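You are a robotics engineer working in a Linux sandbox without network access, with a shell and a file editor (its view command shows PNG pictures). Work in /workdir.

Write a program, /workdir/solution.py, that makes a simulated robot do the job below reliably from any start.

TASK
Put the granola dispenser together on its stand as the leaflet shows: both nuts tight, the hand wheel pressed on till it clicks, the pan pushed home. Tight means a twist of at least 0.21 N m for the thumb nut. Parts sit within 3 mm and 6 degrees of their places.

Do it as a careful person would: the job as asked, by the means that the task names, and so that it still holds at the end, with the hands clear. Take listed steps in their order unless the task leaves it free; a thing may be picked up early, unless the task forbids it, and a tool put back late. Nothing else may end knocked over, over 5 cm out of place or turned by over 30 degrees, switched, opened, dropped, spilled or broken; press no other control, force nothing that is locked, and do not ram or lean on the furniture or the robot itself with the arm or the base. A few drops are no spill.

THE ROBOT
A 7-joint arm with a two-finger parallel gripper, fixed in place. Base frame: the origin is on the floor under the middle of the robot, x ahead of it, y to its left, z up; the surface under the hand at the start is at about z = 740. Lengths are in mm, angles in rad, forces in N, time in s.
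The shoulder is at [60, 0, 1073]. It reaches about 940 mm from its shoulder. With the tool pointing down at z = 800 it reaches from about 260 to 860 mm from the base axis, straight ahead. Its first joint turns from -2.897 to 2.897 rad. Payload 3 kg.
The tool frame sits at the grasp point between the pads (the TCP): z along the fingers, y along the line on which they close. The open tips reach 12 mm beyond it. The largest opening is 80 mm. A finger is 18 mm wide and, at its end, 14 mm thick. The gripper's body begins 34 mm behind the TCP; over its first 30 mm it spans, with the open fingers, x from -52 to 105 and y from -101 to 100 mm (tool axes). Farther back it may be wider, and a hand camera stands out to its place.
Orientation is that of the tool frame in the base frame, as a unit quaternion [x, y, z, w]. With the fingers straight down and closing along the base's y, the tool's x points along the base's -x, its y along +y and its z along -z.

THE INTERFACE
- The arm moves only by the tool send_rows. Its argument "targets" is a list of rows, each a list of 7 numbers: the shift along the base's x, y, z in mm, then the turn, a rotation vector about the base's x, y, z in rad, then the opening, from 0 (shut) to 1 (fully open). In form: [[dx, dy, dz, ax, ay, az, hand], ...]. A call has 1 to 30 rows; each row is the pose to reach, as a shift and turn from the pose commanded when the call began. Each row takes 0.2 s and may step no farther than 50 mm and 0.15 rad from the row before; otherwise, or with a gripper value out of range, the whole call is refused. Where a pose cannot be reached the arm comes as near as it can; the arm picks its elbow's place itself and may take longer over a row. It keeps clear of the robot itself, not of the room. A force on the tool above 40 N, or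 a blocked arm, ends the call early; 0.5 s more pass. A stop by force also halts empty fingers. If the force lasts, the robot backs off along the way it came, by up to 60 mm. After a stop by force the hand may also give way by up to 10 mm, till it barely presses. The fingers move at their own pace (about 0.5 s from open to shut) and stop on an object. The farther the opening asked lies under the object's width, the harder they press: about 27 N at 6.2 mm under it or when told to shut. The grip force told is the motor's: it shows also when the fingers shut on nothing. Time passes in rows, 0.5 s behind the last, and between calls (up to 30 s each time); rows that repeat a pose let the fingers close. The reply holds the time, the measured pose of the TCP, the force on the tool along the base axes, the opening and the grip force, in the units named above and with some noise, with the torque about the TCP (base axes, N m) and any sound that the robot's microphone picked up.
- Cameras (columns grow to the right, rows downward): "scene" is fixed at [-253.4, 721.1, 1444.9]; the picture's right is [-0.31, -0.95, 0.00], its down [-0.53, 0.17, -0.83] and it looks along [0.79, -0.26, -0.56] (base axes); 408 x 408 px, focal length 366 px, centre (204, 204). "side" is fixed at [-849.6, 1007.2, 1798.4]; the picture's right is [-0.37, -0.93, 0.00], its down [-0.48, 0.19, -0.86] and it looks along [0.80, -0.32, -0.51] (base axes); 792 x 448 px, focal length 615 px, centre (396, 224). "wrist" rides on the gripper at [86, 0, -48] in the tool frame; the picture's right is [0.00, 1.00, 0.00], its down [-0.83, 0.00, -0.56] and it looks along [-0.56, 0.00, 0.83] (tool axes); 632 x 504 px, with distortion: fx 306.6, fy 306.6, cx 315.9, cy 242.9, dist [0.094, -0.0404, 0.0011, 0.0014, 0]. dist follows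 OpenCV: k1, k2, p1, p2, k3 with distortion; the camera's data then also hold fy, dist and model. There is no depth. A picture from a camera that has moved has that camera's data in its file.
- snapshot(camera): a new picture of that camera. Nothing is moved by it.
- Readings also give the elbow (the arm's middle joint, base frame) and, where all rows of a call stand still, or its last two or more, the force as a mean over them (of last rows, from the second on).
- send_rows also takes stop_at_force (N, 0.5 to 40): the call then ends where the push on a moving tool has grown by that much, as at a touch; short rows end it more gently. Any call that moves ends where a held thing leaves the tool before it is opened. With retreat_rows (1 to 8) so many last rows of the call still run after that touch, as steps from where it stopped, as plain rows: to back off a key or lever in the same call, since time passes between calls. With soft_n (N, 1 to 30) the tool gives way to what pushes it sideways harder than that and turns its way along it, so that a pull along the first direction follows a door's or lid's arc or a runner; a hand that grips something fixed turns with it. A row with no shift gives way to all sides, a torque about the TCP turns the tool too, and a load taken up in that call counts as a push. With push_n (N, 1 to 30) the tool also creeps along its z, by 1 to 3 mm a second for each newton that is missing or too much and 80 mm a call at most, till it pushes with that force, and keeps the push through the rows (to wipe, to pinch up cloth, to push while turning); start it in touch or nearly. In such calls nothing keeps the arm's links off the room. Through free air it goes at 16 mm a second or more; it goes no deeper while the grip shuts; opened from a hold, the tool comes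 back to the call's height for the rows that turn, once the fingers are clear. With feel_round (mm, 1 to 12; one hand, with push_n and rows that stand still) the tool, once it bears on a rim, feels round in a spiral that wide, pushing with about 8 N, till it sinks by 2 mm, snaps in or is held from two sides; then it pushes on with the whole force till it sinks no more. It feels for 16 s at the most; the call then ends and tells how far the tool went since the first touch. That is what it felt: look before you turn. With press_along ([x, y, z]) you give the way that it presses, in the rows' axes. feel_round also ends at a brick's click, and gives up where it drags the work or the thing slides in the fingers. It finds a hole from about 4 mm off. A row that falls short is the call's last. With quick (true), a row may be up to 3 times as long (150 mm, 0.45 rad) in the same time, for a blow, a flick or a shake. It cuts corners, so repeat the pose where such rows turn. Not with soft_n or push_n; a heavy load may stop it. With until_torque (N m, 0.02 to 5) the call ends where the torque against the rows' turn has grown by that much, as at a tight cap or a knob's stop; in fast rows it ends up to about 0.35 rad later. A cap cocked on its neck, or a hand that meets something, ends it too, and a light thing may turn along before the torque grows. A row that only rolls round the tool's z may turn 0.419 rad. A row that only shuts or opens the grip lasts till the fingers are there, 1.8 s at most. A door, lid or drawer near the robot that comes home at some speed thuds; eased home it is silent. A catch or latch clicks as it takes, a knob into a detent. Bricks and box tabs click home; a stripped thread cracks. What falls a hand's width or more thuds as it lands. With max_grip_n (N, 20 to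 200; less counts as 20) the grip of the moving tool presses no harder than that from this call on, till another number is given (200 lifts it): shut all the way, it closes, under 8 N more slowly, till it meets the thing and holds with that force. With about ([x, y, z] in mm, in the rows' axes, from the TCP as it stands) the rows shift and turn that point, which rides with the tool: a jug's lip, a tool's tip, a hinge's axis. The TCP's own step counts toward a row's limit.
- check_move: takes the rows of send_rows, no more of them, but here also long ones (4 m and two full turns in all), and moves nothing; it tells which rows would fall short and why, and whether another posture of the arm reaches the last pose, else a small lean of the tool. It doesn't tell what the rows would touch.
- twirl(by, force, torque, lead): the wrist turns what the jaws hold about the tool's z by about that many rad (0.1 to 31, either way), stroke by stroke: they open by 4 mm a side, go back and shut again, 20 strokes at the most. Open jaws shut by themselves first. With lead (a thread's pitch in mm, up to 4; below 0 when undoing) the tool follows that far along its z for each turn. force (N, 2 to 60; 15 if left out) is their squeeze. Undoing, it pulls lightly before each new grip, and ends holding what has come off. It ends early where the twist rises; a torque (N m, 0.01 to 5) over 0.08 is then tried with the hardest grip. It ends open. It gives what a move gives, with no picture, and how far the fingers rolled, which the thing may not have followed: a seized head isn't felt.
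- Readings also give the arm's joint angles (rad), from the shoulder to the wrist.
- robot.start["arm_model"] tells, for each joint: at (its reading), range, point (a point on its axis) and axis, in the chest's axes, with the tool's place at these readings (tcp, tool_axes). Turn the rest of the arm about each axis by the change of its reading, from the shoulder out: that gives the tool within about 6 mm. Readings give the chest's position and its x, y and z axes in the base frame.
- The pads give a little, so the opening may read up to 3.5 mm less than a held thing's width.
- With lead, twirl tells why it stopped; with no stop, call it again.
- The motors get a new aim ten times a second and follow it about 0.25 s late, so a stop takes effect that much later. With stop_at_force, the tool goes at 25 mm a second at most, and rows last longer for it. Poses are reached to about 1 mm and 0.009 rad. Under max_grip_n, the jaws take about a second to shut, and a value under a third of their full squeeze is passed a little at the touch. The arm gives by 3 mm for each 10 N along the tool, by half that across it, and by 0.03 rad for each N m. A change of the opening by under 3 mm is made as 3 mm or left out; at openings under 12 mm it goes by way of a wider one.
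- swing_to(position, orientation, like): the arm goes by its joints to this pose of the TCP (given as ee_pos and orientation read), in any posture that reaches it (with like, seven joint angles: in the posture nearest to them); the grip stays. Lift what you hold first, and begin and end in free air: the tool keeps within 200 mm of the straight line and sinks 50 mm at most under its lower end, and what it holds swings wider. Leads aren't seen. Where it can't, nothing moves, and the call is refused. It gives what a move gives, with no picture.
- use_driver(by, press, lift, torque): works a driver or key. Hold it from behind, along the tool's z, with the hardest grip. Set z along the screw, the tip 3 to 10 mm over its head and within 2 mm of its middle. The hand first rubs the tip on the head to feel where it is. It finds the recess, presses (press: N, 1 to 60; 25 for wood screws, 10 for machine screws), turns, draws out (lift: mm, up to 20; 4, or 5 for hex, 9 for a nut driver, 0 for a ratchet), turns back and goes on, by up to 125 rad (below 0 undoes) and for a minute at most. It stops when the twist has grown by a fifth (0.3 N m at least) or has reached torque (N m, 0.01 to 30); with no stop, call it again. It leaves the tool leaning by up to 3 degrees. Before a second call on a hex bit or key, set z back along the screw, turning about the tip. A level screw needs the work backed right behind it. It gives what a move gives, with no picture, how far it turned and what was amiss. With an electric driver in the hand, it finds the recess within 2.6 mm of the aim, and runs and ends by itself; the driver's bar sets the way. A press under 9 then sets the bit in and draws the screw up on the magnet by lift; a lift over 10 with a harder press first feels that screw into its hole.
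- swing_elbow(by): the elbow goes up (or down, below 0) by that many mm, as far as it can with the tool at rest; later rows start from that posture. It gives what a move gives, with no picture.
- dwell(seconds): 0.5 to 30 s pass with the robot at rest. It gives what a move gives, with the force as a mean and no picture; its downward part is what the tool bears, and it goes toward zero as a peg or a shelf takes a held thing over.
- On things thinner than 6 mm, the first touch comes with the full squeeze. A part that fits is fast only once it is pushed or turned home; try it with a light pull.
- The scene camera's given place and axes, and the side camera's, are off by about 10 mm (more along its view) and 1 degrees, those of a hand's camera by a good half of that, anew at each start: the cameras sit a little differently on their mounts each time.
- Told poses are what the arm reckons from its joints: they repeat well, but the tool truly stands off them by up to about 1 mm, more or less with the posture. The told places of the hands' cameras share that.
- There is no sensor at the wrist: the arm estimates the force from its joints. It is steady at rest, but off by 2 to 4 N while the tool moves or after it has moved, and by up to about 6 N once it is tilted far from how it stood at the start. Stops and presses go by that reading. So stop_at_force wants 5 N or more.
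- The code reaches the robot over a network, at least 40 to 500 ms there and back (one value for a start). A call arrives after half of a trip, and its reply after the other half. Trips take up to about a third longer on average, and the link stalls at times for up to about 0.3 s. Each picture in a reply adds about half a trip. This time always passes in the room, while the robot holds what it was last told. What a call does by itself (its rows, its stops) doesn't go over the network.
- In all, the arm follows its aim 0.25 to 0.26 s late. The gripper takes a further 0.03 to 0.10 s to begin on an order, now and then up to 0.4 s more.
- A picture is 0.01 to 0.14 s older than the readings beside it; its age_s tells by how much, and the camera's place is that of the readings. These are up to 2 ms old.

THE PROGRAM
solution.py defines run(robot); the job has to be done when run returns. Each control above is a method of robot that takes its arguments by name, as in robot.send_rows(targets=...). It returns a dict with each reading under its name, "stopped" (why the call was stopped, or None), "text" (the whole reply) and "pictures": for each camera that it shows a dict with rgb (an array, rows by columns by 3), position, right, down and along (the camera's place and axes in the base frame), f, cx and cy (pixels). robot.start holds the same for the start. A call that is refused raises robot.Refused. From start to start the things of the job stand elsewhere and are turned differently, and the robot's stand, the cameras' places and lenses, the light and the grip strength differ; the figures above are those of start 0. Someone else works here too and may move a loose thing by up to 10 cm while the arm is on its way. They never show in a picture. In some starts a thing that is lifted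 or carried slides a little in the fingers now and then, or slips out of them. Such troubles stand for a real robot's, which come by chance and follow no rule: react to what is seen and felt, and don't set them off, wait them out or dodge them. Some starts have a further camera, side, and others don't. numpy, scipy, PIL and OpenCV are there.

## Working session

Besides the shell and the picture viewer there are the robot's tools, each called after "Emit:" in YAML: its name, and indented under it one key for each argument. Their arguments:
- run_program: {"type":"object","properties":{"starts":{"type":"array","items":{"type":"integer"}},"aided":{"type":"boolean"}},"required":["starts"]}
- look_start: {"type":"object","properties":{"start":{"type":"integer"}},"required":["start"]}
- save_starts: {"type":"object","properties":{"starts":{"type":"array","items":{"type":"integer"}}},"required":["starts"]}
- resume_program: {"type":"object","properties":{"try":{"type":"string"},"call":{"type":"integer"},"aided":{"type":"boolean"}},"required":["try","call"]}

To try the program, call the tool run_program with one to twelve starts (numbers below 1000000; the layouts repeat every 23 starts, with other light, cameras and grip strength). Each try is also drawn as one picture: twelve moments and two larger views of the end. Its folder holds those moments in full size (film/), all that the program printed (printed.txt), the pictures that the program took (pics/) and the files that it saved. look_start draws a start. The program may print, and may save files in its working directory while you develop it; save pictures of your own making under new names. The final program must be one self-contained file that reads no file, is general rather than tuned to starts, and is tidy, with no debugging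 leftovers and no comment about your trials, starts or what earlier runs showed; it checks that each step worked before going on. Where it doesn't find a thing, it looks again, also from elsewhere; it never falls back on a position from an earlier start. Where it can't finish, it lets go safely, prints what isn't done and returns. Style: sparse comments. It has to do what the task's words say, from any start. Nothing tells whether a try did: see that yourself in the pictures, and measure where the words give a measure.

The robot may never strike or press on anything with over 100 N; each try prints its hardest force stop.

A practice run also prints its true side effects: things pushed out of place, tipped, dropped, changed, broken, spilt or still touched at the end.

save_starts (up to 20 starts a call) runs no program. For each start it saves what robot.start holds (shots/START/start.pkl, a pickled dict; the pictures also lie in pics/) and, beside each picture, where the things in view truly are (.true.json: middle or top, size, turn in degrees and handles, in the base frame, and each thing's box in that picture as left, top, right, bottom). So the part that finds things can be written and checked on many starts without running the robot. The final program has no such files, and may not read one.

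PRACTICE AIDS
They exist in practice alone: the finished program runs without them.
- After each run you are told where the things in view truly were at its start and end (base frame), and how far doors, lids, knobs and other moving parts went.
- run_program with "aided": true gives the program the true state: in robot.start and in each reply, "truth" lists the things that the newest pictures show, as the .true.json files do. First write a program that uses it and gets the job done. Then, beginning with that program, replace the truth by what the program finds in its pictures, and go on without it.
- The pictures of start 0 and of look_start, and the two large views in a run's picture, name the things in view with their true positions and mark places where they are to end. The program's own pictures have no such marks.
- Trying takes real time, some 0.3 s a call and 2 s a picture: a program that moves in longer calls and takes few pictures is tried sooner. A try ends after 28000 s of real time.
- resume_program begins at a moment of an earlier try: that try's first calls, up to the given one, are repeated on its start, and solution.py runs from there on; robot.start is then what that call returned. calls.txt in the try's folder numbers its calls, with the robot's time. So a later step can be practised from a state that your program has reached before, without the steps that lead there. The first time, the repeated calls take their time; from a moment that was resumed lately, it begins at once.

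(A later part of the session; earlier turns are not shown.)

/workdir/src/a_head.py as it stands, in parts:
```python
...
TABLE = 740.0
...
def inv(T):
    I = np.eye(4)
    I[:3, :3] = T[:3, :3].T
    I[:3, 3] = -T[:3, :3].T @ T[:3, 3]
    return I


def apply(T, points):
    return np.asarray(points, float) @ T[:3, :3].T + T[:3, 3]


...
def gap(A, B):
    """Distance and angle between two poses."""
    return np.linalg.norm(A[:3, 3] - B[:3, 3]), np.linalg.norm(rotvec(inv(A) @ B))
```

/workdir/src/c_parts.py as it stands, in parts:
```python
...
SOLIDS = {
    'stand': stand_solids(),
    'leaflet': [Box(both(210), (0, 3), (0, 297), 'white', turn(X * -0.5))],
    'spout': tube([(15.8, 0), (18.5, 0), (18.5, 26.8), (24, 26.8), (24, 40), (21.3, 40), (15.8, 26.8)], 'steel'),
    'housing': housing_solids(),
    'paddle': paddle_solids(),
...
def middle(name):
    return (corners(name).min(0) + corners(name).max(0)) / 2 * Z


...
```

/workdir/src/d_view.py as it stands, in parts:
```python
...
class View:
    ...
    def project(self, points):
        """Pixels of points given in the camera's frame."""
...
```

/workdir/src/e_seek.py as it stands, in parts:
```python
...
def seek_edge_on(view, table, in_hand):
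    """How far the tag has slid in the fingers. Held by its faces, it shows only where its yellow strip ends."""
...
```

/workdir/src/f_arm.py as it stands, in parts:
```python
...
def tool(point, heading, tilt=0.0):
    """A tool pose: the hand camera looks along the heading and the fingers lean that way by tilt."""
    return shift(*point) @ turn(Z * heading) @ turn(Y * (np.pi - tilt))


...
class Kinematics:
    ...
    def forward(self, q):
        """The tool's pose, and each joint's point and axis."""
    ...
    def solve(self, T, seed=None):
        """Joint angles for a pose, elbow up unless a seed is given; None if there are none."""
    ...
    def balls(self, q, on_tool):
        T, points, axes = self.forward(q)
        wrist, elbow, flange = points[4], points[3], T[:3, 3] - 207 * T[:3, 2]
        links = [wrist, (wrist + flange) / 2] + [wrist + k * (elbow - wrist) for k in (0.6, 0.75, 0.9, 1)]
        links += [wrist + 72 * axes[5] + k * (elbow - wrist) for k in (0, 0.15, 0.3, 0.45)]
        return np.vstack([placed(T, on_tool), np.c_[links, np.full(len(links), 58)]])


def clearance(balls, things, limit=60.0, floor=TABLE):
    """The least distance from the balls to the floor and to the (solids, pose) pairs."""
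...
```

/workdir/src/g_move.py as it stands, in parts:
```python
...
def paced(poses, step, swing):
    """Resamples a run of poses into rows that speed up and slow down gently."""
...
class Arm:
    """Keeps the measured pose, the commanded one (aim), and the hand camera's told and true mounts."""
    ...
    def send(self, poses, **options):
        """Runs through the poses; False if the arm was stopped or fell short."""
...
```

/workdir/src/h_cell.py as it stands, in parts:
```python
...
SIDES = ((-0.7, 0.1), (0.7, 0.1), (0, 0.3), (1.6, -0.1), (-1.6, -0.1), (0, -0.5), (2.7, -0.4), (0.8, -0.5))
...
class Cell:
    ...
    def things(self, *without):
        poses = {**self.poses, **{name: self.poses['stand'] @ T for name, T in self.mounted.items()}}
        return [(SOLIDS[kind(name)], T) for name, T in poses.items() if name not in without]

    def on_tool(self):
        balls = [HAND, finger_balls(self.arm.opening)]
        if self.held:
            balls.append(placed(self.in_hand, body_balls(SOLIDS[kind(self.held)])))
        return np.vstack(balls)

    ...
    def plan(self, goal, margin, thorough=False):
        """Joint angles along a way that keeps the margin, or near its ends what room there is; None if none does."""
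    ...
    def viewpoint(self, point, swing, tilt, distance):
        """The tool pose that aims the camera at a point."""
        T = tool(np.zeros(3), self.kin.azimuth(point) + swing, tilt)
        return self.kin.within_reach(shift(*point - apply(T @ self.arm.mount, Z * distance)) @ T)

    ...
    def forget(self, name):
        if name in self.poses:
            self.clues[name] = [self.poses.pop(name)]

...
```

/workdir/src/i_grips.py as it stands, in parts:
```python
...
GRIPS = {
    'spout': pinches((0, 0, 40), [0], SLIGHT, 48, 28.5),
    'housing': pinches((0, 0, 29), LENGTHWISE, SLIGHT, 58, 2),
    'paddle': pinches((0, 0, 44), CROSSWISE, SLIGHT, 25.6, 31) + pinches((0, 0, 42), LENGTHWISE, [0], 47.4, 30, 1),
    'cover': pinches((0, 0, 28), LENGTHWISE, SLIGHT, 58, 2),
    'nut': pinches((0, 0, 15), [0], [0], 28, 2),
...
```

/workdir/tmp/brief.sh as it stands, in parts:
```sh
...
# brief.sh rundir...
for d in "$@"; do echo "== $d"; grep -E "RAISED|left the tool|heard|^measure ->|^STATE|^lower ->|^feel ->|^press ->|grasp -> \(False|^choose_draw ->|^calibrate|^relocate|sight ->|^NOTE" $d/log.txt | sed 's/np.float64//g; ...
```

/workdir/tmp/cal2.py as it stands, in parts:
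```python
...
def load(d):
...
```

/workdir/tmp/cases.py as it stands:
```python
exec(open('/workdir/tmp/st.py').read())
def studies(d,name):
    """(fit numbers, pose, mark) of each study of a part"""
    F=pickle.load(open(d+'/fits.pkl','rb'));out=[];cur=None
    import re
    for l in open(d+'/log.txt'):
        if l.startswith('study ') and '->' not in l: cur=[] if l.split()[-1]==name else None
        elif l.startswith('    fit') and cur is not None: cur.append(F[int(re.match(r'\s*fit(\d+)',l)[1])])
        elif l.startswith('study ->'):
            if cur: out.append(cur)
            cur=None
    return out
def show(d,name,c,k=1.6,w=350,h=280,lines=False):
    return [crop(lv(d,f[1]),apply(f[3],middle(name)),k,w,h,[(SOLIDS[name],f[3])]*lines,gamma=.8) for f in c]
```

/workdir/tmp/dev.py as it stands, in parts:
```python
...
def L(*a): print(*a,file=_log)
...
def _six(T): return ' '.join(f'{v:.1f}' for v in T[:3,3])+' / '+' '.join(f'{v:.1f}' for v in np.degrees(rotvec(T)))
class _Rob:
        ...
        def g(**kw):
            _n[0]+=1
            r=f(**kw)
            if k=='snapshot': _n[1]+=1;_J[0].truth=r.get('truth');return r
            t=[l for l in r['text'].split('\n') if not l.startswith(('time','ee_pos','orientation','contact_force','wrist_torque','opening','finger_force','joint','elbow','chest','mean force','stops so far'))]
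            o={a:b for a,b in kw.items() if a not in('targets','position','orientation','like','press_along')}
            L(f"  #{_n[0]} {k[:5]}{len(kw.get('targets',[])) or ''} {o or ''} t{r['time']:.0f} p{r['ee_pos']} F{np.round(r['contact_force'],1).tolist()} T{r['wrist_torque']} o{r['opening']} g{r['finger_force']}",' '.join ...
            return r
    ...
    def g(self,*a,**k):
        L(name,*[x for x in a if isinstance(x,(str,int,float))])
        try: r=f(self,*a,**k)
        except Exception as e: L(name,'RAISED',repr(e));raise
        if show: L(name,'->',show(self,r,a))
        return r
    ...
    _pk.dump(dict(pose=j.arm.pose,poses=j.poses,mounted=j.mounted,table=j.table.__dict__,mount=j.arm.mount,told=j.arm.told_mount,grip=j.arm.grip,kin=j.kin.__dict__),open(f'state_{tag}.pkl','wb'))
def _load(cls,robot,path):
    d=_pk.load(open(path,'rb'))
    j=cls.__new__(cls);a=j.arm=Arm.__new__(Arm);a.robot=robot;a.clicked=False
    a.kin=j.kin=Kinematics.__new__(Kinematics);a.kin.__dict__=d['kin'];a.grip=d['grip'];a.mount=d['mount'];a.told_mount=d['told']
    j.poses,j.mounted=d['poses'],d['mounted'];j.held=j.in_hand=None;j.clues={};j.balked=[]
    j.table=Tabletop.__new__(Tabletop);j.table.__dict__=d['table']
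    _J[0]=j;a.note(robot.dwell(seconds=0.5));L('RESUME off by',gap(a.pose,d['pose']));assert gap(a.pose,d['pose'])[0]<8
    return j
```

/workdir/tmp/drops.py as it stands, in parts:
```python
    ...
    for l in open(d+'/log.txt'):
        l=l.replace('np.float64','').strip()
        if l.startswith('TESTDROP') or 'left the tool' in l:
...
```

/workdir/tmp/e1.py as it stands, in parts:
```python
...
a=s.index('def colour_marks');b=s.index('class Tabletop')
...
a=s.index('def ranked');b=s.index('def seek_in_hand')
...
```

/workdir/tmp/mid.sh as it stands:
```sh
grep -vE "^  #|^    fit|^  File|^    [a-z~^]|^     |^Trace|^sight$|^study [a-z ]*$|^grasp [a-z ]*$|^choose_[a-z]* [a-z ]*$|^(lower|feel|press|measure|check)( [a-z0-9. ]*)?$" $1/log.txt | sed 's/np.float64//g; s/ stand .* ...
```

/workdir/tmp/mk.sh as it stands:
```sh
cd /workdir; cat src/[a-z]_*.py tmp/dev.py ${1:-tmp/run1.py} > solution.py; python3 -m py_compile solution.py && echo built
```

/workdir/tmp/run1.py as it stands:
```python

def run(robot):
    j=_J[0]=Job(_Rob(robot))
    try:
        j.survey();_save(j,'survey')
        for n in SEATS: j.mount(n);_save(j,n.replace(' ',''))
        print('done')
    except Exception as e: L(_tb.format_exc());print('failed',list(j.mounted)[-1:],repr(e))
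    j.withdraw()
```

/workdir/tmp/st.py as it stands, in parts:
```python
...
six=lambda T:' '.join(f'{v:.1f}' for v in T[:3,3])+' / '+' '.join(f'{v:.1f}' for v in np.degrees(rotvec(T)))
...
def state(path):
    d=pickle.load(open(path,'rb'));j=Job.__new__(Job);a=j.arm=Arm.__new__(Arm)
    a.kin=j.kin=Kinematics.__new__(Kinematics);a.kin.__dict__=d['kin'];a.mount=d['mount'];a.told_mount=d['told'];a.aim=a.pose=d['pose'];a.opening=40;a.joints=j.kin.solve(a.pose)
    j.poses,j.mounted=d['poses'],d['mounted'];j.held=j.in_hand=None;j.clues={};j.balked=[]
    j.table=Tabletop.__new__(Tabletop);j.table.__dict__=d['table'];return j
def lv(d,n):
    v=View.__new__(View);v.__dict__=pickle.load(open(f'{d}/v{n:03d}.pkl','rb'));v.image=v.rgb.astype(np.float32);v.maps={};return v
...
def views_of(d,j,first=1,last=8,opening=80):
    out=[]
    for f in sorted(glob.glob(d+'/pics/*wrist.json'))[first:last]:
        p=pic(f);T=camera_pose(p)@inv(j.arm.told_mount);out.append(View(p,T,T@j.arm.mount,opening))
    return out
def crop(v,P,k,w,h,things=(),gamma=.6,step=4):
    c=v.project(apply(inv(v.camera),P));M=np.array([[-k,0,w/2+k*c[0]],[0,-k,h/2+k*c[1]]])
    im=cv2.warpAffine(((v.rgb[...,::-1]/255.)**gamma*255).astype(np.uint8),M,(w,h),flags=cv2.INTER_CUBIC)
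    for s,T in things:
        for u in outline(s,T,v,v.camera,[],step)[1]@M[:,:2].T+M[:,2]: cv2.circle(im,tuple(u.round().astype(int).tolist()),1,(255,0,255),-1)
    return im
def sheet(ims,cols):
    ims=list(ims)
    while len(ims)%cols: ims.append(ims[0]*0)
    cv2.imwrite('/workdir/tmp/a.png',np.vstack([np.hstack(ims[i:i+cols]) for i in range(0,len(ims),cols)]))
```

```bash
cd /workdir && for s in 69 72; do grep -n "seek paddle" runs/028_start$s/log.txt; sed -n '/STATE housing/,/STATE paddle/p' runs/028_start$s/log.txt | grep fit | cut -c1-150; done; grep -h "seek paddle" runs/02[5-8]_*/log.txt | cut -c1-70 | head -50; grep -h "grasp -> (True" runs/02[5-8]_*/log.txt | grep -E "w47.4|w25.6" | sort | uniq -c
```

```text
22:    seek paddle 0.70 536.3 549.0 739.7 / 0.0 0.0 148.4
    fit27 asm q0.67 d -0.6 -0.2 -0.1 / 0.0 0.0 -0.0
    fit28 paddle q0.75 d -0.5 -0.3 -0.8 / 0.2 -0.1 -0.2
    fit29 asm q0.70 d 0.0 -0.4 0.4 / 0.0 -0.1 -0.2
    fit30 paddle q0.79 d -0.0 0.0 -0.0 / 0.1 -0.0 -0.1
    fit31 asm q0.70 d -0.0 0.2 0.1 / 0.0 -0.1 0.1
    fit32 asm q0.78 d 0.0 -0.1 0.1 / 0.0 -0.1 -0.1
    fit33 paddle q0.61 d -0.7 0.5 0.0 / -0.7 -1.2 0.6
21:    seek paddle 0.63 520.2 544.2 739.7 / -0.0 0.0 152.2
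    fit24 asm q0.64 d 0.7 -0.0 0.2 / -0.0 -0.0 -0.1
    fit25 paddle q0.72 d -0.7 -1.0 0.6 / -0.2 -0.3 -0.0
    fit26 asm q0.62 d -0.1 0.4 -0.1 / -0.1 -0.0 -0.0
    fit27 paddle q0.75 d 0.1 -0.1 0.0 / -0.1 0.0 0.2
    fit28 asm q0.64 d -0.1 -0.2 -0.1 / -0.0 -0.0 0.0
    fit29 asm q0.67 d 0.3 0.2 0.0 / -0.0 -0.0 -0.1
    fit30 paddle q0.54 d 1.4 1.3 0.7 / -0.2 -1.0 -0.3
    fit31 paddle q0.58 d -3.7 1.4 3.9 / 0.2 11.7 0.1
    fit32 paddle q0.58 d -3.7 1.4 3.9 / 0.2 11.7 0.1
    seek paddle 0.74 536.6 548.2 739.7 / -0.0 0.0 -31.5
    seek paddle 0.75 494.0 548.3 739.6 / -0.0 -0.0 -30.7
    seek paddle 0.75 520.8 542.9 739.8 / -0.0 -0.0 -27.8
    seek paddle 0.77 521.7 548.9 739.8 / -0.0 -0.0 -39.9
    seek paddle 0.77 517.9 545.9 739.9 / -0.0 -0.0 -40.7
    seek paddle 0.72 499.3 542.1 739.7 / -0.0 -0.0 -34.9
    seek paddle 0.74 743.9 232.0 739.8 / -0.0 0.0 -88.7
    seek paddle 0.74 491.2 548.8 739.5 / 0.0 0.0 -41.5
    seek paddle 0.80 508.2 558.4 739.8 / -0.0 0.0 -21.8
    seek paddle 0.71 541.0 549.6 740.0 / -0.0 0.0 -38.8
    seek paddle 0.76 497.6 545.3 739.8 / -0.0 0.0 -6.3
    seek paddle 0.79 512.6 558.5 739.7 / -0.0 -0.0 -63.0
    seek paddle 0.81 518.0 550.6 739.6 / -0.0 0.0 -47.8
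    seek paddle 0.76 497.3 558.2 739.7 / -0.0 -0.0 -38.4
    seek paddle 0.82 514.3 542.2 739.9 / -0.0 -0.0 -35.7
    seek paddle 0.76 459.4 619.7 739.8 / -0.0 -0.0 -62.9
    seek paddle 0.73 529.6 552.7 739.7 / -0.0 -0.0 -53.9
    seek paddle 0.72 500.2 542.7 739.7 / -0.0 -0.0 -34.7
    seek paddle 0.70 525.4 559.4 740.2 / 0.0 -0.0 -38.6
    seek paddle 0.74 530.7 542.6 739.7 / -0.0 -0.0 -56.6
    seek paddle 0.70 520.3 559.5 739.7 / -0.0 -0.0 -85.7
    seek paddle 0.95 379.7 432.5 739.8 / -0.0 -0.0 -2.0
    seek paddle 0.74 522.4 546.3 739.7 / 0.0 0.0 -62.4
    seek paddle 0.59 589.4 569.6 739.7 / 0.0 -0.0 74.8
    seek paddle 0.85 214.0 559.4 739.7 / 0.0 -0.0 -165.4
    seek paddle 0.79 277.5 500.2 739.8 / -0.0 0.0 -168.2
    seek paddle 0.77 505.9 559.1 739.7 / -0.0 0.0 -39.9
    seek paddle 0.87 501.2 595.8 739.8 / -0.0 -0.0 -109.2
    seek paddle 0.77 500.3 554.2 739.8 / -0.0 -0.0 -51.9
    seek paddle 0.72 536.3 548.0 739.8 / 0.0 -0.0 79.2
    seek paddle 0.74 491.3 548.8 739.5 / 0.0 0.0 -41.5
    seek paddle 0.73 540.9 549.4 740.1 / -0.0 0.0 -38.9
    seek paddle 0.81 512.8 558.6 739.8 / -0.0 0.0 -62.8
    seek paddle 0.70 536.3 549.0 739.7 / 0.0 0.0 148.4
    seek paddle 0.77 499.5 546.1 739.7 / 0.0 -0.0 -65.8
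    seek paddle 0.73 492.9 548.3 739.5 / -0.0 0.0 -30.2
    seek paddle 0.63 520.2 544.2 739.7 / -0.0 0.0 152.2
    seek paddle 0.76 521.3 550.0 739.6 / -0.0 -0.0 -39.8
    seek paddle 0.75 517.6 545.6 739.8 / -0.0 0.0 -40.4
    seek paddle 0.72 745.5 232.6 739.7 / 0.0 0.0 -88.6
      1 grasp -> (True, 't-10/a0 w25.6')
     28 grasp -> (True, 't0/a0 w25.6')
      6 grasp -> (True, 't0/a0 w47.4')
      1 grasp -> (True, 't15/a0 w47.4')
      1 grasp -> (True, 't20/a0 w25.6')
```

```bash
cd /workdir && ls runs/028_start56 | grep -v "^v[0-9]" | head -30; grep -c "swing" runs/02[5-8]_*/log.txt | tr '\n' ' '; echo; sed -n '474,478p;482,484p' runs/028_start56/calls.txt | cut -c1-400; grep -h -B1 " swing " runs/02[568]_*/log.txt | grep -v "^--" | awk '{print $1,$2,$3,$4,$5,$6}' | paste - - | head -60
```

```text
calls.txt
film
film.png
fits.pkl
log.txt
pics
printed.txt
solution.py
state_collar.pkl
state_cover.pkl
state_hopper.pkl
state_housing.pkl
state_leftnut.pkl
state_lid.pkl
state_paddle.pkl
state_pan.pkl
state_rightnut.pkl
state_spout.pkl
state_survey.pkl
state_tag.pkl
state_wheel.pkl
runs/025_start46/log.txt:3 runs/025_start48/log.txt:4 runs/025_start49/log.txt:4 runs/025_start50/log.txt:8 runs/025_start51/log.txt:5 runs/025_start53/log.txt:2 runs/026_start52/log.txt:4 runs/026_start54/log.txt:3 runs/026_start55/log.txt:7 runs/026_start56/log.txt:20 runs/026_start57/log.txt:7 runs/026_start58/log.txt:16 runs/026_start59/log.txt:6 runs/026_start60/log.txt:4 runs/026_start61/log.txt:3 runs/026_start62/log.txt:7 runs/026_start63/log.txt:6 runs/026_start76/log.txt:7 runs/027_start64/log.txt:38 runs/027_start65/log.txt:18 runs/027_start66/log.txt:19 runs/027_start67/log.txt:28 runs/027_start68/log.txt:10 runs/028_start54/log.txt:4 runs/028_start56/log.txt:24 runs/028_start58/log.txt:10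 runs/028_start69/log.txt:33 runs/028_start70/log.txt:14 runs/028_start71/log.txt:7 runs/028_start72/log.txt:53 runs/028_start73/log.txt:5 runs/028_start74/log.txt:4 runs/028_start75/log.txt:4 
474 1185.4 s swing_to
475 1185.8 s snapshot
476 1190.6 s send_rows
477 1190.9 s snapshot
478 1194.6 s send_rows
482 1209.0 s snapshot
483 1214.1 s send_rows
484 1214.5 s snapshot
#211 send_5 t496 p[686.3, 354.7, 971.7]	#212 swing t497 p[686.5, 355.6, 971.3]
#387 send_16 t893 p[499.9, 610.2, 812.8]	#388 swing t895 p[499.2, 610.6, 813.2]
#397 send_5 t919 p[569.6, 328.4, 804.8]	#398 swing t921 p[570.0, 328.9, 805.0]
#186 send_2 t424 p[685.0, 352.2, 971.2]	#187 swing t426 p[684.7, 352.7, 970.8]
#344 send_6 t782 p[415.3, 731.8, 814.0]	#345 swing t783 p[415.7, 731.9, 814.4]
#355 send_16 t804 p[487.4, 583.3, 813.5]	#356 swing t806 p[486.7, 583.2, 813.9]
#365 send_5 t829 p[569.5, 327.8, 805.0]	#366 swing t831 p[569.6, 328.2, 805.2]
#358 send_4 t817 p[432.5, 717.3, 814.4]	#359 swing t819 p[432.7, 717.8, 814.6]
#369 send_16 t838 p[519.5, 603.6, 813.7]	#370 swing t840 p[519.4, 603.2, 813.3]
#379 send_4 t864 p[570.7, 329.1, 805.0]	#380 swing t866 p[570.6, 329.2, 804.7]
#404 send_1 t914 p[556.1, 616.8, 832.7]	#405 swing t915 p[556.0, 617.0, 832.7]
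#5 send_8 t7 p[306.8, 434.9, 1110.0]	#6 swing t8 p[307.3, 434.9, 1109.5]
#14 send_15 t27 p[621.3, 433.1, 1035.0]	#15 swing t28 p[621.9, 433.0, 1034.7]
#193 send_30 t392 p[657.5, 85.8, 814.8]	#194 swing t394 p[657.1, 85.4, 815.1]
#203 send_2 t412 p[685.2, 354.1, 970.9]	#204 swing t414 p[684.9, 354.3, 971.1]
#298 send_21 t613 p[683.0, 228.4, 826.9]	#299 swing t614 p[683.3, 228.8, 826.6]
#360 send_5 t742 p[422.6, 717.1, 813.7]	#361 swing t744 p[423.6, 717.0, 814.7]
#371 send_16 t763 p[503.7, 588.9, 812.1]	#372 swing t765 p[504.4, 588.3, 812.6]
#406 send_5 t849 p[569.9, 328.2, 804.4]	#407 swing t850 p[569.6, 327.4, 804.1]
#3 send_8 t5 p[455.7, 305.5, 1109.9]	#4 swing t6 p[455.6, 306.0, 1110.2]
#88 send_17 t194 p[383.7, 639.0, 827.7]	#89 swing t196 p[384.0, 639.0, 827.5]
#342 send_20 t687 p[567.2, 327.4, 891.4]	#343 swing t688 p[567.2, 327.3, 891.8]
#425 send_22 t863 p[502.3, 591.4, 812.9]	#426 swing t865 p[502.5, 591.4, 813.3]
#435 send_4 t887 p[570.0, 329.7, 804.1]	#436 swing t889 p[570.5, 329.4, 804.1]
#5 send_8 t6 p[350.5, 406.4, 1109.5]	#6 swing t8 p[350.7, 406.3, 1110.0]
#1 send_7 t2 p[499.3, -238.1, 1110.5]	#2 swing t4 p[499.3, -238.2, 1110.4]
#6 send_8 t9 p[531.0, 168.6, 1109.2]	#7 swing t10 p[530.5, 168.7, 1109.8]
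#81 send_16 t174 p[734.8, 29.7, 975.4]	#82 swing t176 p[734.8, 29.6, 975.3]
#376 send_17 t784 p[692.5, 279.0, 813.3]	#377 swing t785 p[692.6, 279.9, 813.7]
#350 send_16 t756 p[499.8, 583.5, 812.8]	#351 swing t758 p[500.1, 583.8, 813.2]
#360 send_3 t779 p[568.8, 329.4, 804.8]	#361 swing t781 p[568.8, 329.5, 804.0]
#388 send_19 t951 p[379.5, 205.1, 1140.1]	#389 swing t953 p[379.7, 205.4, 1139.7]
#5 send_8 t7 p[317.7, 429.2, 1110.1]	#6 swing t8 p[318.1, 428.3, 1110.0]
#14 send_15 t27 p[614.7, 423.4, 1034.5]	#15 swing t28 p[614.8, 423.1, 1034.8]
#83 send_20 t172 p[365.2, 655.5, 827.9]	#84 swing t174 p[365.5, 656.0, 828.3]
#421 send_10 t853 p[882.3, 107.9, 823.1]	#422 swing t855 p[882.5, 107.5, 823.3]
#451 send_17 t915 p[463.2, 543.4, 813.7]	#452 swing t917 p[462.8, 543.6, 813.5]
#461 send_3 t938 p[568.6, 329.7, 803.6]	#462 swing t940 p[568.5, 330.0, 803.4]
#482 send_19 t985 p[541.0, 601.8, 811.3]	#483 swing t987 p[541.2, 602.7, 811.2]
#1 send_12 t3 p[524.7, 183.6, 1110.3]	#2 swing t5 p[524.8, 183.8, 1110.2]
#6 send_8 t11 p[232.8, 469.3, 1109.9]	#7 swing t13 p[233.6, 468.6, 1110.0]
#13 send_14 t29 p[529.6, 326.6, 1004.4]	#14 swing t31 p[529.9, 327.0, 1004.4]
#35 send_8 t105 p[502.3, 347.3, 807.7]	#36 swing t107 p[502.1, 347.0, 807.9]
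#51 send_10 t140 p[577.1, -44.1, 1043.7]	#52 swing t142 p[577.6, -43.7, 1044.0]
#101 send_19 t262 p[338.2, 548.0, 829.4]	#102 swing t264 p[338.9, 547.6, 829.5]
#181 send_14 t528 p[422.9, 714.3, 923.1]	#182 swing t530 p[422.6, 714.4, 923.2]
#212 send_16 t692 p[438.8, -25.4, 1110.1]	#213 swing t694 p[439.0, -25.4, 1110.5]
#219 send_12 t718 p[468.3, 542.3, 923.2]	#220 swing t720 p[468.7, 541.7, 923.9]
#232 send_9 t754 p[202.3, 562.1, 1109.8]	#233 swing t756 p[202.0, 562.1, 1109.9]
#251 send_8 t874 p[276.5, 450.8, 1109.3]	#252 swing t875 p[276.7, 450.8, 1110.3]
#270 send_9 t956 p[418.6, 455.1, 1110.1]	#271 swing t958 p[418.7, 455.1, 1109.8]
#273 send_9 t961 p[202.6, 562.8, 1109.8]	#274 swing t963 p[202.2, 562.3, 1109.8]
#298 send_16 t1103 p[438.8, -25.1, 1109.8]	#299 swing t1104 p[439.0, -25.1, 1110.0]
#307 send_9 t1137 p[419.2, 456.1, 1109.8]	#308 swing t1139 p[419.6, 455.7, 1109.7]
#336 send_8 t1268 p[276.4, 450.8, 1110.5]	#337 swing t1270 p[276.7, 450.8, 1110.2]
#339 send_16 t1293 p[439.2, -26.0, 1109.9]	#340 swing t1295 p[439.5, -25.9, 1110.0]
#348 send_9 t1328 p[419.3, 455.6, 1109.3]	#349 swing t1330 p[419.3, 455.6, 1109.5]
#393 send_9 t1516 p[202.1, 562.4, 1110.1]	#394 swing t1517 p[202.4, 562.4, 1110.1]
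#428 send_9 t1677 p[202.1, 562.1, 1109.9]	#429 swing t1679 p[202.2, 562.6, 1110.0]
#3 send_8 t5 p[451.2, 310.6, 1110.0]	#4 swing t6 p[451.3, 310.4, 1110.0]
```

View /workdir/runs/028_start56/film.png

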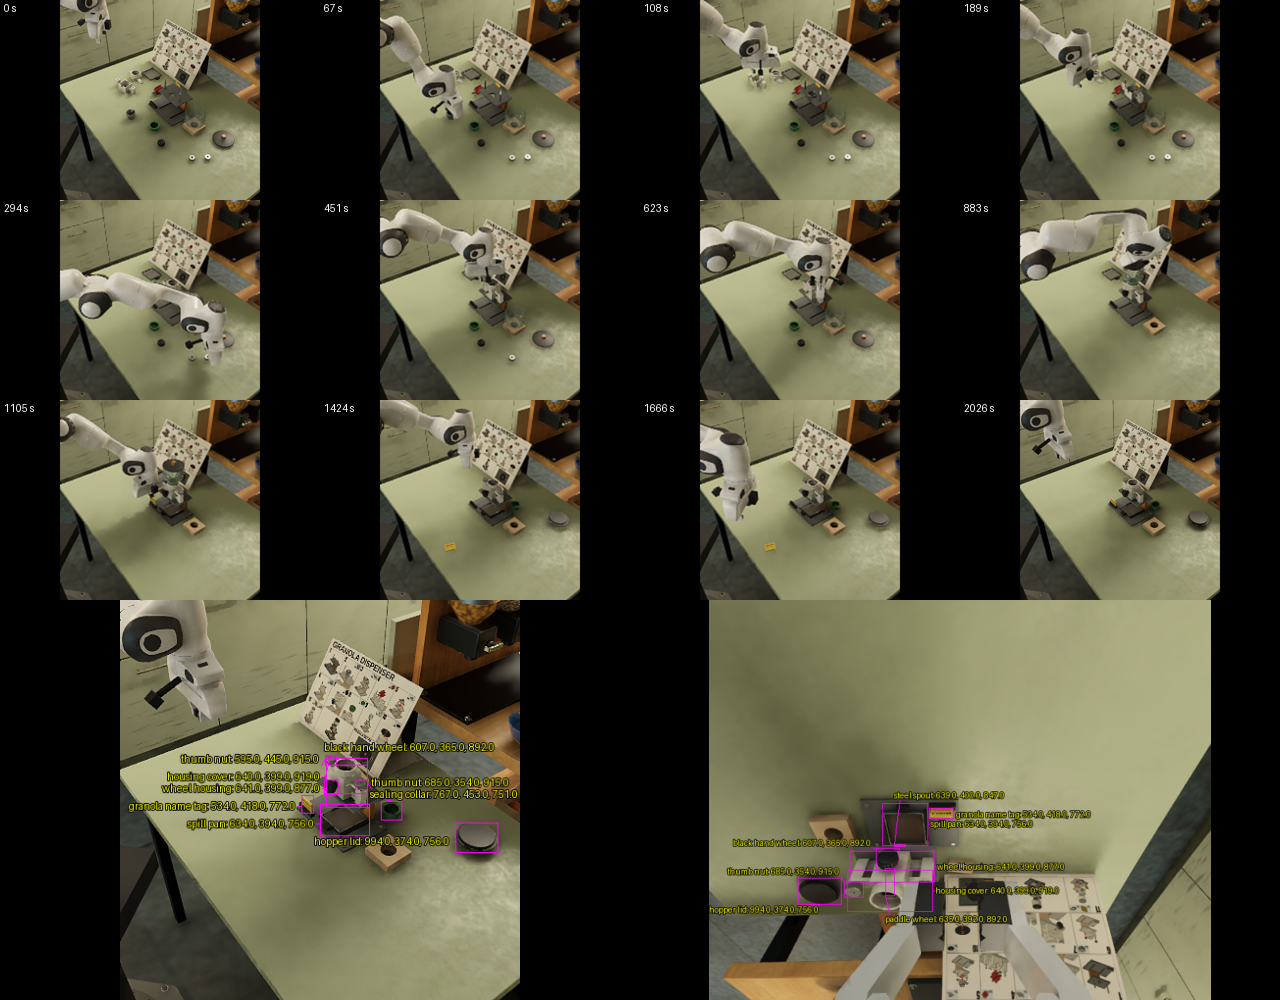

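```bash
cd /workdir && python3 - <<'E'
s=open('tmp/dev.py').read()
s=s.replace("assert gap(a.pose,d['pose'])[0]<8","assert loose or gap(a.pose,d['pose'])[0]<8").replace("def _load(cls,robot,path):","def _load(cls,robot,path,loose=False):")
s+='''
_tp0=Arm.take_posture
def _tp(a,q):
    L('POSTURE now',np.round(a.joints,2).tolist(),'want',np.round(q,2).tolist());_tp0(a,q);L('POSTURE got',np.round(a.joints,2).tolist())
Arm.take_posture=_tp
'''
open('tmp/dev.py','w').write(s)
E
cat > tmp/_x.py <<'E'

def run(robot):
    j=_load(Job,_Rob(robot),'/workdir/runs/028_start56/state_pan.pkl',True)
    print('pose',_six(j.arm.pose),'joints',j.arm.joints,'solve',j.kin.solve(j.arm.pose),'range',j.kin.low,j.kin.high)
    c=apply(j.poses['tag'],middle('tag'));j.forget('tag')
    T=j.viewpoint(c,*SIDES[0],216);print(_six(T))
    for w in SIDES[:3]:
        for f in (0,50,100): print(w,f,_six(j.viewpoint(c,*w,216+f)))
    print(_six(j.viewpoint(np.r_[c[:2],TABLE],0,-.2,400)))
    T=j.viewpoint(np.r_[c[:2],TABLE],0,-.2,400)
    path=j.plan(T,30) or j.plan(T,14)
    poses=paced([j.arm.aim]+[j.kin.forward(q)[0] for q in path[:-1]]+[T],40,.12)
    print('plan',np.round(path[0],2),np.round(path[-1],2))
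    for i in range(0,len(poses),3):
        j.arm.send(poses[i:i+3]);print(np.round(j.arm.joints,2))
E
bash tmp/mk.sh tmp/_x.py; sed -n '470,474p' runs/028_start56/calls.txt
```

```text
built
470 1167.7 s send_rows
471 1168.0 s snapshot
472 1173.1 s send_rows
473 1179.3 s send_rows
474 1185.4 s swing_to
```

Emit:
resume_program:
  try: "028_start56"
  call: 472

```text
start 56: the program ran to its end; ended at 1185 s after 8 calls; force stops 0; side effects: none; picture: runs/029_start56/film.png
truly, at the start (base frame, mm): steel spout middle [430.0, 314.0, 760.0], turned -54.0 degrees; wheel housing middle [339.0, 548.0, 762.0], turned -30.0 degrees; housing cover middle [374.0, 675.0, 760.0], turned -48.0 degrees; paddle wheel middle [536.0, 543.0, 761.0], turned -39.0 degrees; sealing collar middle [566.0, 257.0, 751.0], turned -75.0 degrees; clear hopper middle [769.0, 290.0, 799.0], turned -43.0 degrees; hopper lid middle [917.0, 231.0, 756.0], turned -55.0 degrees; spill pan middle [475.0, 714.0, 748.0], turned 47.0 degrees; granola name tag middle [651.0, 596.0, 764.0], turned -55.0 degrees; thumb nut middle [773.0, 88.0, 747.0], turned -22.0 degrees; thumb nut middle [844.0, 104.0, 747.0], turned -18.0 degrees; black hand wheel middle [619.0, 151.0, 753.0], turned -11.0 degrees
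truly, at the end (base frame, mm): steel spout middle [639.0, 400.0, 847.0], turned -99.0 degrees; wheel housing middle [641.0, 399.0, 877.0], turned -45.0 degrees; housing cover middle [640.0, 399.0, 919.0], turned -46.0 degrees; paddle wheel middle [635.0, 392.0, 892.0], turned -45.0 degrees; sealing collar middle [640.0, 400.0, 937.0], turned -83.0 degrees; clear hopper middle [640.0, 400.0, 984.0], turned -31.0 degrees; hopper lid middle [640.0, 399.0, 1048.0], turned 64.0 degrees; spill pan middle [634.0, 394.0, 756.0], turned -45.0 degrees; granola name tag middle [429.0, 79.0, 742.0], turned -178.0 degrees; thumb nut middle [685.0, 354.0, 915.0], turned 146.0 degrees; thumb nut middle [595.0, 445.0, 915.0], turned 141.0 degrees; black hand wheel middle [607.0, 365.0, 892.0], turned -45.0 degrees; card block middle [659.0, 600.0, 747.0], turned -54.0 degrees; granola dispenser leaflet middle [634.0, 809.0, 873.0], turned -44.0 degrees; draining block middle [769.0, 290.0, 751.0], turned -43.0 degrees
pose 560.9 34.2 907.8 / 19.3 174.0 -3.7 joints [-1.838 -0.298  1.955  2.426  0.408  0.565  0.021] solve [ 0.07864852  0.1036716  -0.00433016  2.44114543 -0.11357688  0.52279013
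  0.39132152] range [-2.82234 -1.68788 -2.82234  0.14472 -2.82234 -0.53596 -3.60774] [2.82234 1.68788 2.82234 2.99687 2.82234 3.08414 2.03694]
602.5 591.6 891.1 / -7.8 174.1 0.4
(-0.7, 0.1) 0 602.5 591.6 891.1 / -7.8 174.1 0.4
(-0.7, 0.1) 50 570.2 588.9 929.2 / -7.8 174.1 0.4
(-0.7, 0.1) 100 537.9 586.1 967.2 / -7.8 174.1 0.4
(0.7, 0.1) 0 644.8 547.9 891.1 / -119.1 129.2 6.0
(0.7, 0.1) 50 642.0 515.6 929.2 / -119.1 129.2 6.0
(0.7, 0.1) 100 639.3 483.3 967.2 / -119.1 129.2 6.0
(0, 0.3) 0 598.6 544.8 879.2 / -63.0 151.3 9.5
(0, 0.3) 50 570.8 517.0 910.1 / -63.0 151.3 9.5
(0, 0.3) 100 543.0 489.1 940.9 / -63.0 151.3 9.5
564.7 511.2 1044.4 / 65.1 -156.3 6.5
plan [ 0.08  0.08 -0.    2.43 -0.11  0.56  0.39] [0.79 0.78 0.   0.93 0.   1.63 0.  ]
[-1.34 -0.24  1.41  2.37  0.26  0.74  0.11]
[-1.07 -0.37  1.2   2.29  0.35  0.98 -0.01]
[-0.96 -0.33  1.3   2.22  0.32  1.09 -0.08]
[-0.86 -0.29  1.42  2.15  0.28  1.19 -0.15]
[-1.1  -0.33  1.78  1.96  0.3   1.32 -0.23]
[-1.61 -0.7   2.09  1.41  0.54  1.57 -0.31]
[-1.92 -0.96  2.22  0.9   0.66  1.74 -0.24]
```

```bash
cd /workdir && cat > tmp/p26.py <<'E'
exec(open('/workdir/tmp/cases.py').read())
j=state('runs/028_start56/state_pan.pkl');j.forget('tag')
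for a,b in (([-1.92,-0.96,2.22,0.9,0.66,1.74,-0.24],[0.79,0.78,0,0.93,0,1.63,0]),([-1.838,-0.298,1.955,2.426,0.408,0.565,0.021],[0.0786,0.1037,-0.0043,2.441,-0.1136,0.5228,0.3913])):
    T0=j.kin.forward(a)[0]
    for q in np.linspace(a,b,9):
        T=j.kin.forward(q)[0];print((T-T0)[:3,3].round(),round(gap(T,T0)[1],2),round(clearance(j.kin.balls(q,j.on_tool()),j.things())),end=' ; ')
    print()
E
python3 tmp/p26.py; grep -h -B1 " swing " runs/02[5-8]_*/log.txt | grep -v "^--" | sed -E 's/.* t([0-9]+) p.*/\1/' | paste - - | awk '{print $2-$1}' | sort -n | uniq -c
```

```text
[0. 0. 0.] 0.0 29 ; [-87.  44. 209.] 0.34 60 ; [-169.    9.  389.] 0.6 60 ; [-192.  -78.  505.] 0.76 60 ; [-142. -159.  535.] 0.82 60 ; [ -53. -184.  476.] 0.76 60 ; [  21. -142.  345.] 0.6 60 ; [ 39. -66. 174.] 0.34 60 ; [-0.  2.  4.] 0.01 33 ; 
[0. 0. 0.] 0.0 60 ; [10.  5. 38.] 0.07 60 ; [16.  9. 66.] 0.12 60 ; [18. 11. 80.] 0.15 60 ; [18. 12. 82.] 0.16 60 ; [17. 11. 71.] 0.15 60 ; [13.  9. 52.] 0.12 60 ; [ 7.  6. 26.] 0.07 60 ; [ 0. -1. -0.] 0.0 60 ; 
     87 1
    282 2
     13 3
      2 4
      2 6
```

```bash
cd /workdir && cat > tmp/p27.py <<'E'
exec(open('/workdir/tmp/cases.py').read())
d='runs/028_start56';F=pickle.load(open(d+'/fits.pkl','rb'));j=state(d+'/state_pan.pkl')
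ims=[]
for i in (119,120):
    v=lv(d,F[i][1]);g=[g for g in GRIPS['tag'] if abs(np.degrees(np.arcsin(-g.pose[2,0]))-5)<1][0];H=inv(g.pose)
    G=seek_edge_on(v,j.table,H);print(six(inv(H)@G))
    c=apply(v.tool@H,middle('tag'))
    ims+=[crop(v,c,2.2,460,520,t,gamma=.8,step=2) for t in ([],[(SOLIDS['tag'],v.tool@H)],[(SOLIDS['tag'],v.tool@G)])][:3*(i==119)]
sheet(ims,3)
E
python3 tmp/p27.py
```

```text
4.0 0.0 -7.2 / 0.0 0.0 0.0
4.0 0.0 -7.2 / 0.0 0.0 0.0
```

View /workdir/tmp/a.png

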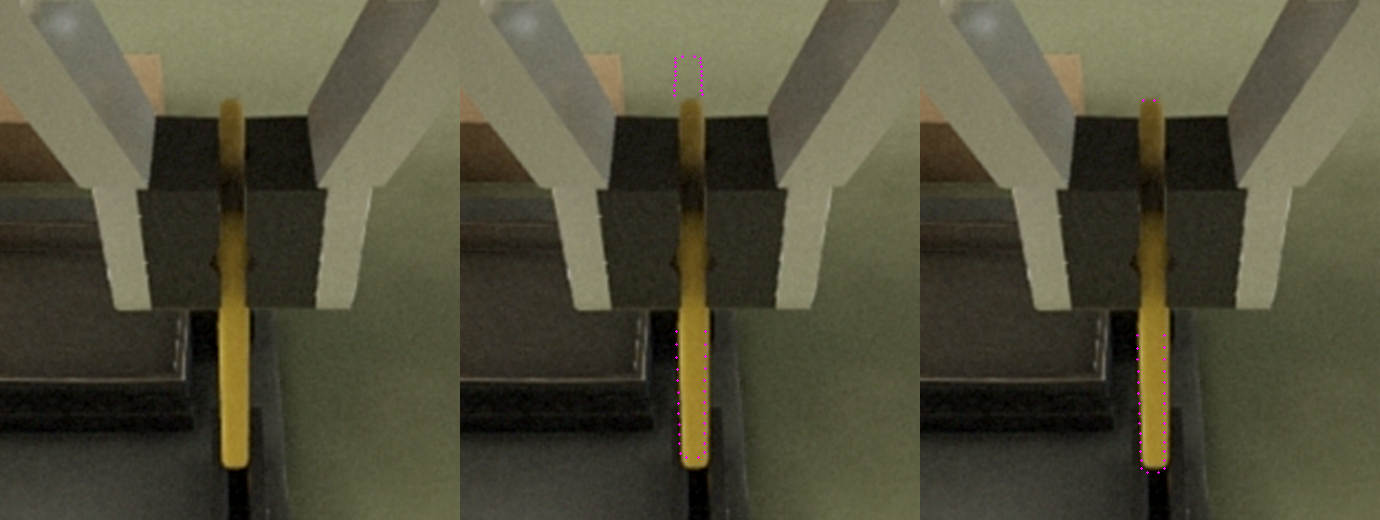

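```bash
cd /workdir && grep -h "feel_round" runs/02[5-8]_*/log.txt | sed 's/.* o[0-9.]* g[0-9.]* //' | cut -c1-260 | sed -E 's/\[[^]]*\]//' | sort | uniq -c; grep "#448" runs/028_start56/log.txt; for d in runs/02[5-8]_*; do echo -n "$d "; sed -n '/^pick tag/,$p' $d/log.txt | grep -E "^(sight|lower|press|feel) ->|grasp -> \(True" | sed 's/np.float64//g; s/ stand .*//; s/ \/ .*//; s/sight -> in hand/S/; s/lower -> /L/; s/press -> /P/; s/grasp -> (True, //' | sed -E 's/([0-9]\.[0-9])[0-9]+/\1/g' | uniq | head -8 | tr '\n' ' ' | cut -c1-200; echo; done
```

```text
      4 the tool went since the first touch: 
     89 the tool went since the first touch:  stopped in row 2: it sank and bears again, or is held from two sides
  #448 send_2 {'push_n': 7, 'feel_round': 3} t1128 p[518.8, 428.3, 802.3] F[1.3, 1.6, 0.3] T[0.11, -0.11, -0.32] o3.3 g36.5 the tool went since the first touch: [-0.1, -3.3, -0.2] stopped in row 2: it sank and bears again, or is held from two sides
runs/025_start46 't-30/a0 w4') S 1.2 0.0 -2.0 S 1.6 0.0 -1.6 L((10.4), '0.2 0.1 10.4 feel -> ((-1.5), '-1.3 -1.0 -1.6 

runs/025_start48 't25/a0 w70') 't5/a0 w4') S 1.0 0.0 -3.0 S 1.2 0.0 -3.2 L((-0.8), '0.1 0.5 -0.9 

runs/025_start49 't-30/a0 w4') S 0.2 -0.0 -1.2 L((11.7), '-0.2 -0.1 11.8 feel -> ((-0.3), '-2.0 -0.0 -0.4 

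runs/025_start50 't25/a0 w70') 't5/a0 w4') S 1.2 0.0 -1.4 S 0.8 0.0 -1.2 L((-0.2), '0.1 0.2 -0.2 

runs/025_start51 't-30/a5 w4') S 1.8 0.0 -1.0 S 1.8 -0.0 -0.6 L((11.8), '0.3 0.1 11.9 feel -> ((-0.3), '0.7 -0.9 -0.4 

runs/025_start53 
runs/026_start52 't25/a0 w70') 't-30/a0 w4') S 1.2 0.0 -0.4 S 1.2 0.0 -0.8 L((-0.0), '-0.2 0.3 -0.0 

runs/026_start54 
runs/026_start55 't25/a0 w70') 't-30/a0 w4') S 1.0 -0.0 -0.2 L((-0.5), '0.1 0.8 -0.5 

runs/026_start56 
runs/026_start57 't-30/a0 w4') S 0.4 -0.0 -2.2 S -0.4 0.0 -3.4 L((9.1), '0.3 -0.2 9.1 feel -> ((3.9), '-2.0 -1.1 3.9 P2.9 S 4.8 -0.0 3.4 L((15.8), '0.2 0.2 15.9 

runs/026_start58 
runs/026_start59 't-40/a0 w4') S 1.2 -0.0 -1.2 L((-0.3), '-0.2 0.1 -0.3 

runs/026_start60 't25/a0 w70') 't5/a0 w4') S 6.4 0.0 -4.4 S 3.2 0.0 -1.6 L((-0.8), '0.0 -0.4 -0.9 

runs/026_start61 't-30/a0 w4') S 0.0 -0.0 0.0 L((0.8), '-0.3 0.4 0.9 

runs/026_start62 't-20/a27 w4') S 1.4 -0.0 -1.8 S 1.6 -0.0 -1.6 L((10.1), '-0.5 -0.4 10.1 feel -> ((-1.2), '0.3 -1.2 -1.3 

runs/026_start63 't15/a10 w70') 't-30/a0 w4') S 2.4 -0.0 -1.0 S 1.8 0.0 -2.0 L((10.9), '0.1 0.1 11.0 feel -> ((-0.7), '2.5 0.8 -0.7 

runs/026_start76 't-30/a0 w4') S 1.6 0.0 0.2 S 1.2 0.0 -0.4 L((-0.6), '-0.6 0.1 -0.6 

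runs/027_start64 't25/a0 w70') 't5/a0 w4') 't-20/a0 w4') S 2.4 -0.0 -0.6 S 2.4 -0.0 -0.4 L((11.7), '-0.0 0.3 11.7 feel -> ((-0.1), '0.8 0.0 -0.2 

runs/027_start65 't5/a5 w4') 't80/a0 w50') S -0.8 0.6 0.3 't-60/a0 w50') 't80/a0 w50') S -0.7 1.1 -0.1 't-60/a0 w50') S -0.4 -5.3 -15.8 

runs/027_start66 't-45/a0 w70') 't-20/a0 w4') 

runs/027_start67 't-35/a0 w70') 't-40/a0 w4') 't-30/a0 w4') S -7.8 0.0 -9.8 L((9.9), '-0.0 0.1 9.9 feel -> ((0.3), '-8.3 -1.0 0.4 

runs/027_start68 't25/a0 w70') 't-30/a0 w4') S 0.8 -0.0 -2.0 S 1.4 -0.0 -1.2 L((-1.1), '0.4 -0.1 -1.2 

runs/028_start54 't25/a0 w70') 't-30/a0 w4') S 0.0 -0.0 0.0 L((-0.3), '-0.3 -0.2 -0.3 

runs/028_start56 't5/a16 w4') S 4.0 0.0 -7.2 L((8.0), '0.3 0.9 8.1 P7.7 S 4.0 0.0 -7.2 L((8.5), '-0.1 -0.3 8.5 feel -> ((7.9), '2.2 -1.1 8.0 P7.7 

runs/028_start58 't25/a0 w70') 't-30/a0 w4') S -0.4 -0.0 -3.0 S 0.4 0.0 -1.6 L((-0.6), '0.4 0.0 -0.7 

runs/028_start69 
runs/028_start70 't-30/a0 w4') 't-40/a0 w4') S -1.0 -0.0 -1.4 S -1.0 -0.0 -1.2 L((11.7), '-0.7 0.1 11.7 feel -> ((-1.1), '-1.3 -1.6 -1.1 

runs/028_start71 't25/a0 w70') 't-30/a0 w4') S 2.2 -0.0 -2.8 S 3.0 -0.0 -2.0 L((10.6), '-0.2 -0.2 10.7 feel -> ((-1.3), '0.5 -1.5 -1.4 

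runs/028_start72 
runs/028_start73 't-30/a0 w70') 't5/a0 w4') S 0.6 0.0 -1.2 S 0.8 0.0 -1.2 L((-0.9), '-0.2 0.4 -0.9 

runs/028_start74 't-30/a5 w4') S 0.6 -0.0 -0.4 L((-0.2), '-0.1 0.2 -0.3 

runs/028_start75 't20/a0 w70') 't-30/a0 w4') S 0.8 0.0 -1.8 S 1.2 0.0 -1.2 L((-1.5), '-0.3 -0.5 -1.5 
```

```bash
cd /workdir && for d in runs/028_start5[468] runs/028_start7[01345]; do echo "$d $(grep ^calibrate $d/log.txt | tail -1 | sed 's/.*\] //; s/ \/.*//')"; grep -E "^sight ->|^STATE" $d/log.txt | awk '/^sight/{for(i=1;i<=NF;i++) if($i=="stand") p=sprintf("%.1f,%.1f,%.1f",$(i+1)%10,$(i+2)%10,$(i+3)-740)} /^STATE/{printf "%s ",p}END{print ""}'; grep -E "^lower ->|^STATE" $d/log.txt | sed 's/np.float64//g' | awk '/^lower/{gsub(/[(,)]/,"",$3);p=$3} /^STATE/{printf "%s %.1f  ",$2,p}END{print ""}'; done
```

```text
runs/028_start54 639.6 399.6 740.0
 9.6,9.6,-0.3 9.0,9.8,0.3 9.9,9.8,0.3 0.1,9.4,-0.1 9.9,9.0,0.5 0.0,0.0,0.5 9.5,8.4,0.3 9.7,9.1,0.4 9.4,9.2,0.1 9.6,9.6,0.2 0.2,9.7,0.3 9.8,9.1,0.3 
survey 0.0  spout -0.3  housing -0.0  paddle -0.6  cover 0.5  leftnut 15.4  rightnut 15.4  wheel 1.3  collar -0.1  hopper 0.5  lid -0.4  pan 0.2  tag -0.3  
runs/028_start56 638.8 399.2 740.0
 9.2,9.1,-0.5 9.0,9.3,-0.3 9.3,8.9,-0.9 9.3,9.1,-0.6 9.9,8.5,-0.1 9.1,9.3,0.0 9.7,9.0,0.5 9.1,9.0,-0.2 9.0,9.1,-0.2 8.7,9.7,-0.2 9.8,9.8,-0.3 9.5,8.5,-1.0 
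survey 0.0  spout -0.3  housing 48.8  paddle 0.5  cover 15.5  leftnut 6.6  rightnut 7.0  wheel -1.1  collar 0.2  hopper 0.6  lid 0.1  pan -0.9  tag 12.1  
runs/028_start58 639.5 399.6 740.0
 9.5,9.3,-0.5 9.6,0.0,-0.6 9.4,9.7,-0.4 9.6,0.2,-0.7 9.0,0.1,-1.3 9.7,9.9,-1.0 9.6,9.8,-0.3 9.3,9.4,-0.3 9.3,9.3,-0.6 0.0,9.4,-0.9 0.1,0.5,-0.6 0.1,9.9,-1.0 
survey 0.0  spout 0.0  housing 49.9  paddle 0.0  cover 6.2  leftnut 8.2  rightnut 7.6  wheel 0.6  collar 0.7  hopper 19.9  lid 1.2  pan 0.1  tag -0.7  
runs/028_start70 640.5 400.2 740.0
 0.5,9.8,-0.2 0.8,9.9,0.3 0.8,0.4,0.0 0.9,9.8,-0.7 0.2,0.6,0.0 0.5,0.2,-0.3 0.6,0.6,-0.2 0.5,0.0,0.5 0.3,0.2,0.3 0.4,0.1,0.3 1.0,1.3,-0.5 0.8,0.9,-0.5 
survey 0.0  spout -0.1  housing 49.5  paddle -0.3  cover 5.1  leftnut 16.0  rightnut 15.6  wheel -0.0  collar -0.3  hopper 0.7  lid -1.1  pan 0.3  tag 11.7  
runs/028_start71 639.6 399.6 740.0
 9.6,9.8,-0.6 9.3,9.9,-0.2 9.3,9.7,-0.5 9.0,0.0,-0.1 8.7,9.4,-0.9 9.1,9.6,-0.5 0.0,9.1,-0.6 9.3,9.3,-0.1 9.4,9.2,0.0 9.2,0.0,0.1 9.9,0.7,-0.4 0.3,9.9,-0.3 
survey 0.0  spout -0.4  housing 0.2  paddle 0.5  cover 5.2  leftnut 7.7  rightnut 7.0  wheel 1.3  collar 0.1  hopper 0.3  lid -0.5  pan -0.6  tag 10.7  
runs/028_start73 638.9 399.8 740.0
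 9.3,9.8,0.0 9.1,0.2,0.0 9.1,0.1,0.2 8.9,9.9,-0.1 8.5,0.0,0.0 8.8,9.9,-0.1 9.4,9.3,0.0 9.0,9.8,0.3 9.0,9.7,0.5 8.9,9.3,0.2 9.6,0.8,0.0 9.2,9.3,0.2 
survey 0.0  spout -0.6  housing 0.1  paddle -0.2  cover 0.6  leftnut 7.1  rightnut 7.0  wheel -0.1  collar 0.2  hopper -0.2  lid 0.1  pan 0.1  tag -0.9  
runs/028_start74 640.2 399.9 740.0
 0.7,9.7,-0.4 0.2,9.8,-0.3 0.5,9.8,-0.4 0.4,9.8,-0.4 0.0,9.7,-0.8 9.3,9.7,-0.7 0.5,0.0,-0.2 0.8,9.5,-0.3 0.4,9.5,-0.3 1.4,0.0,-0.1 0.4,0.9,-0.6 0.2,9.9,-1.2 
survey 0.0  spout -0.7  housing 49.9  paddle -0.1  cover 5.8  leftnut 16.4  rightnut 16.0  wheel 3.6  collar 0.2  hopper 0.6  lid 0.9  pan 0.3  tag -0.3  
runs/028_start75 735.8 30.2 740.0
 5.8,0.3,-0.2 6.3,0.3,-0.2 5.8,9.7,0.1 5.9,9.6,-0.2 6.0,9.8,0.7 6.0,0.4,0.1 5.7,9.5,-0.1 5.8,9.9,0.0 6.2,0.0,0.1 5.6,9.5,-0.5 6.2,0.1,-0.1 6.1,9.7,0.0 
survey 0.0  spout -0.6  housing 50.3  paddle -0.3  cover 5.1  leftnut 14.8  rightnut 15.5  wheel -0.2  collar 0.2  hopper 0.3  lid 0.6  pan 0.2  tag -1.5  
```

```bash
cd /workdir && cat > tmp/p28.py <<'E'
exec(open('/workdir/tmp/cases.py').read())
ims=[]
for s in (69,72,71):
    d=f'runs/028_start{s}';F=pickle.load(open(d+'/fits.pkl','rb'));j=state(d+'/state_survey.pkl')
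    vs=views_of(d,j,1,4);P=j.poses['paddle'];c=apply(P,middle('paddle'))
    v=min(vs,key=lambda v:np.linalg.norm(v.project(apply(inv(v.camera),c))-[316,200]))
    ims.append(crop(v,c,5,360,320,gamma=.8))
    i=[k for k,f in enumerate(F) if f[0]=='paddle'][0]
    for k in (i-1,i,[k for k,f in enumerate(F) if f[0]=='paddle'][2]):
        f=F[k];v=lv(d,f[1]);Q=P if k==i-1 else f[3]
        ims.append(crop(v,apply(Q,middle('paddle')),1.2,360,320,[(SOLIDS['paddle'],Q)],gamma=.8))
sheet(ims,4)
E
python3 tmp/p28.py
```

```text
(no output)
```

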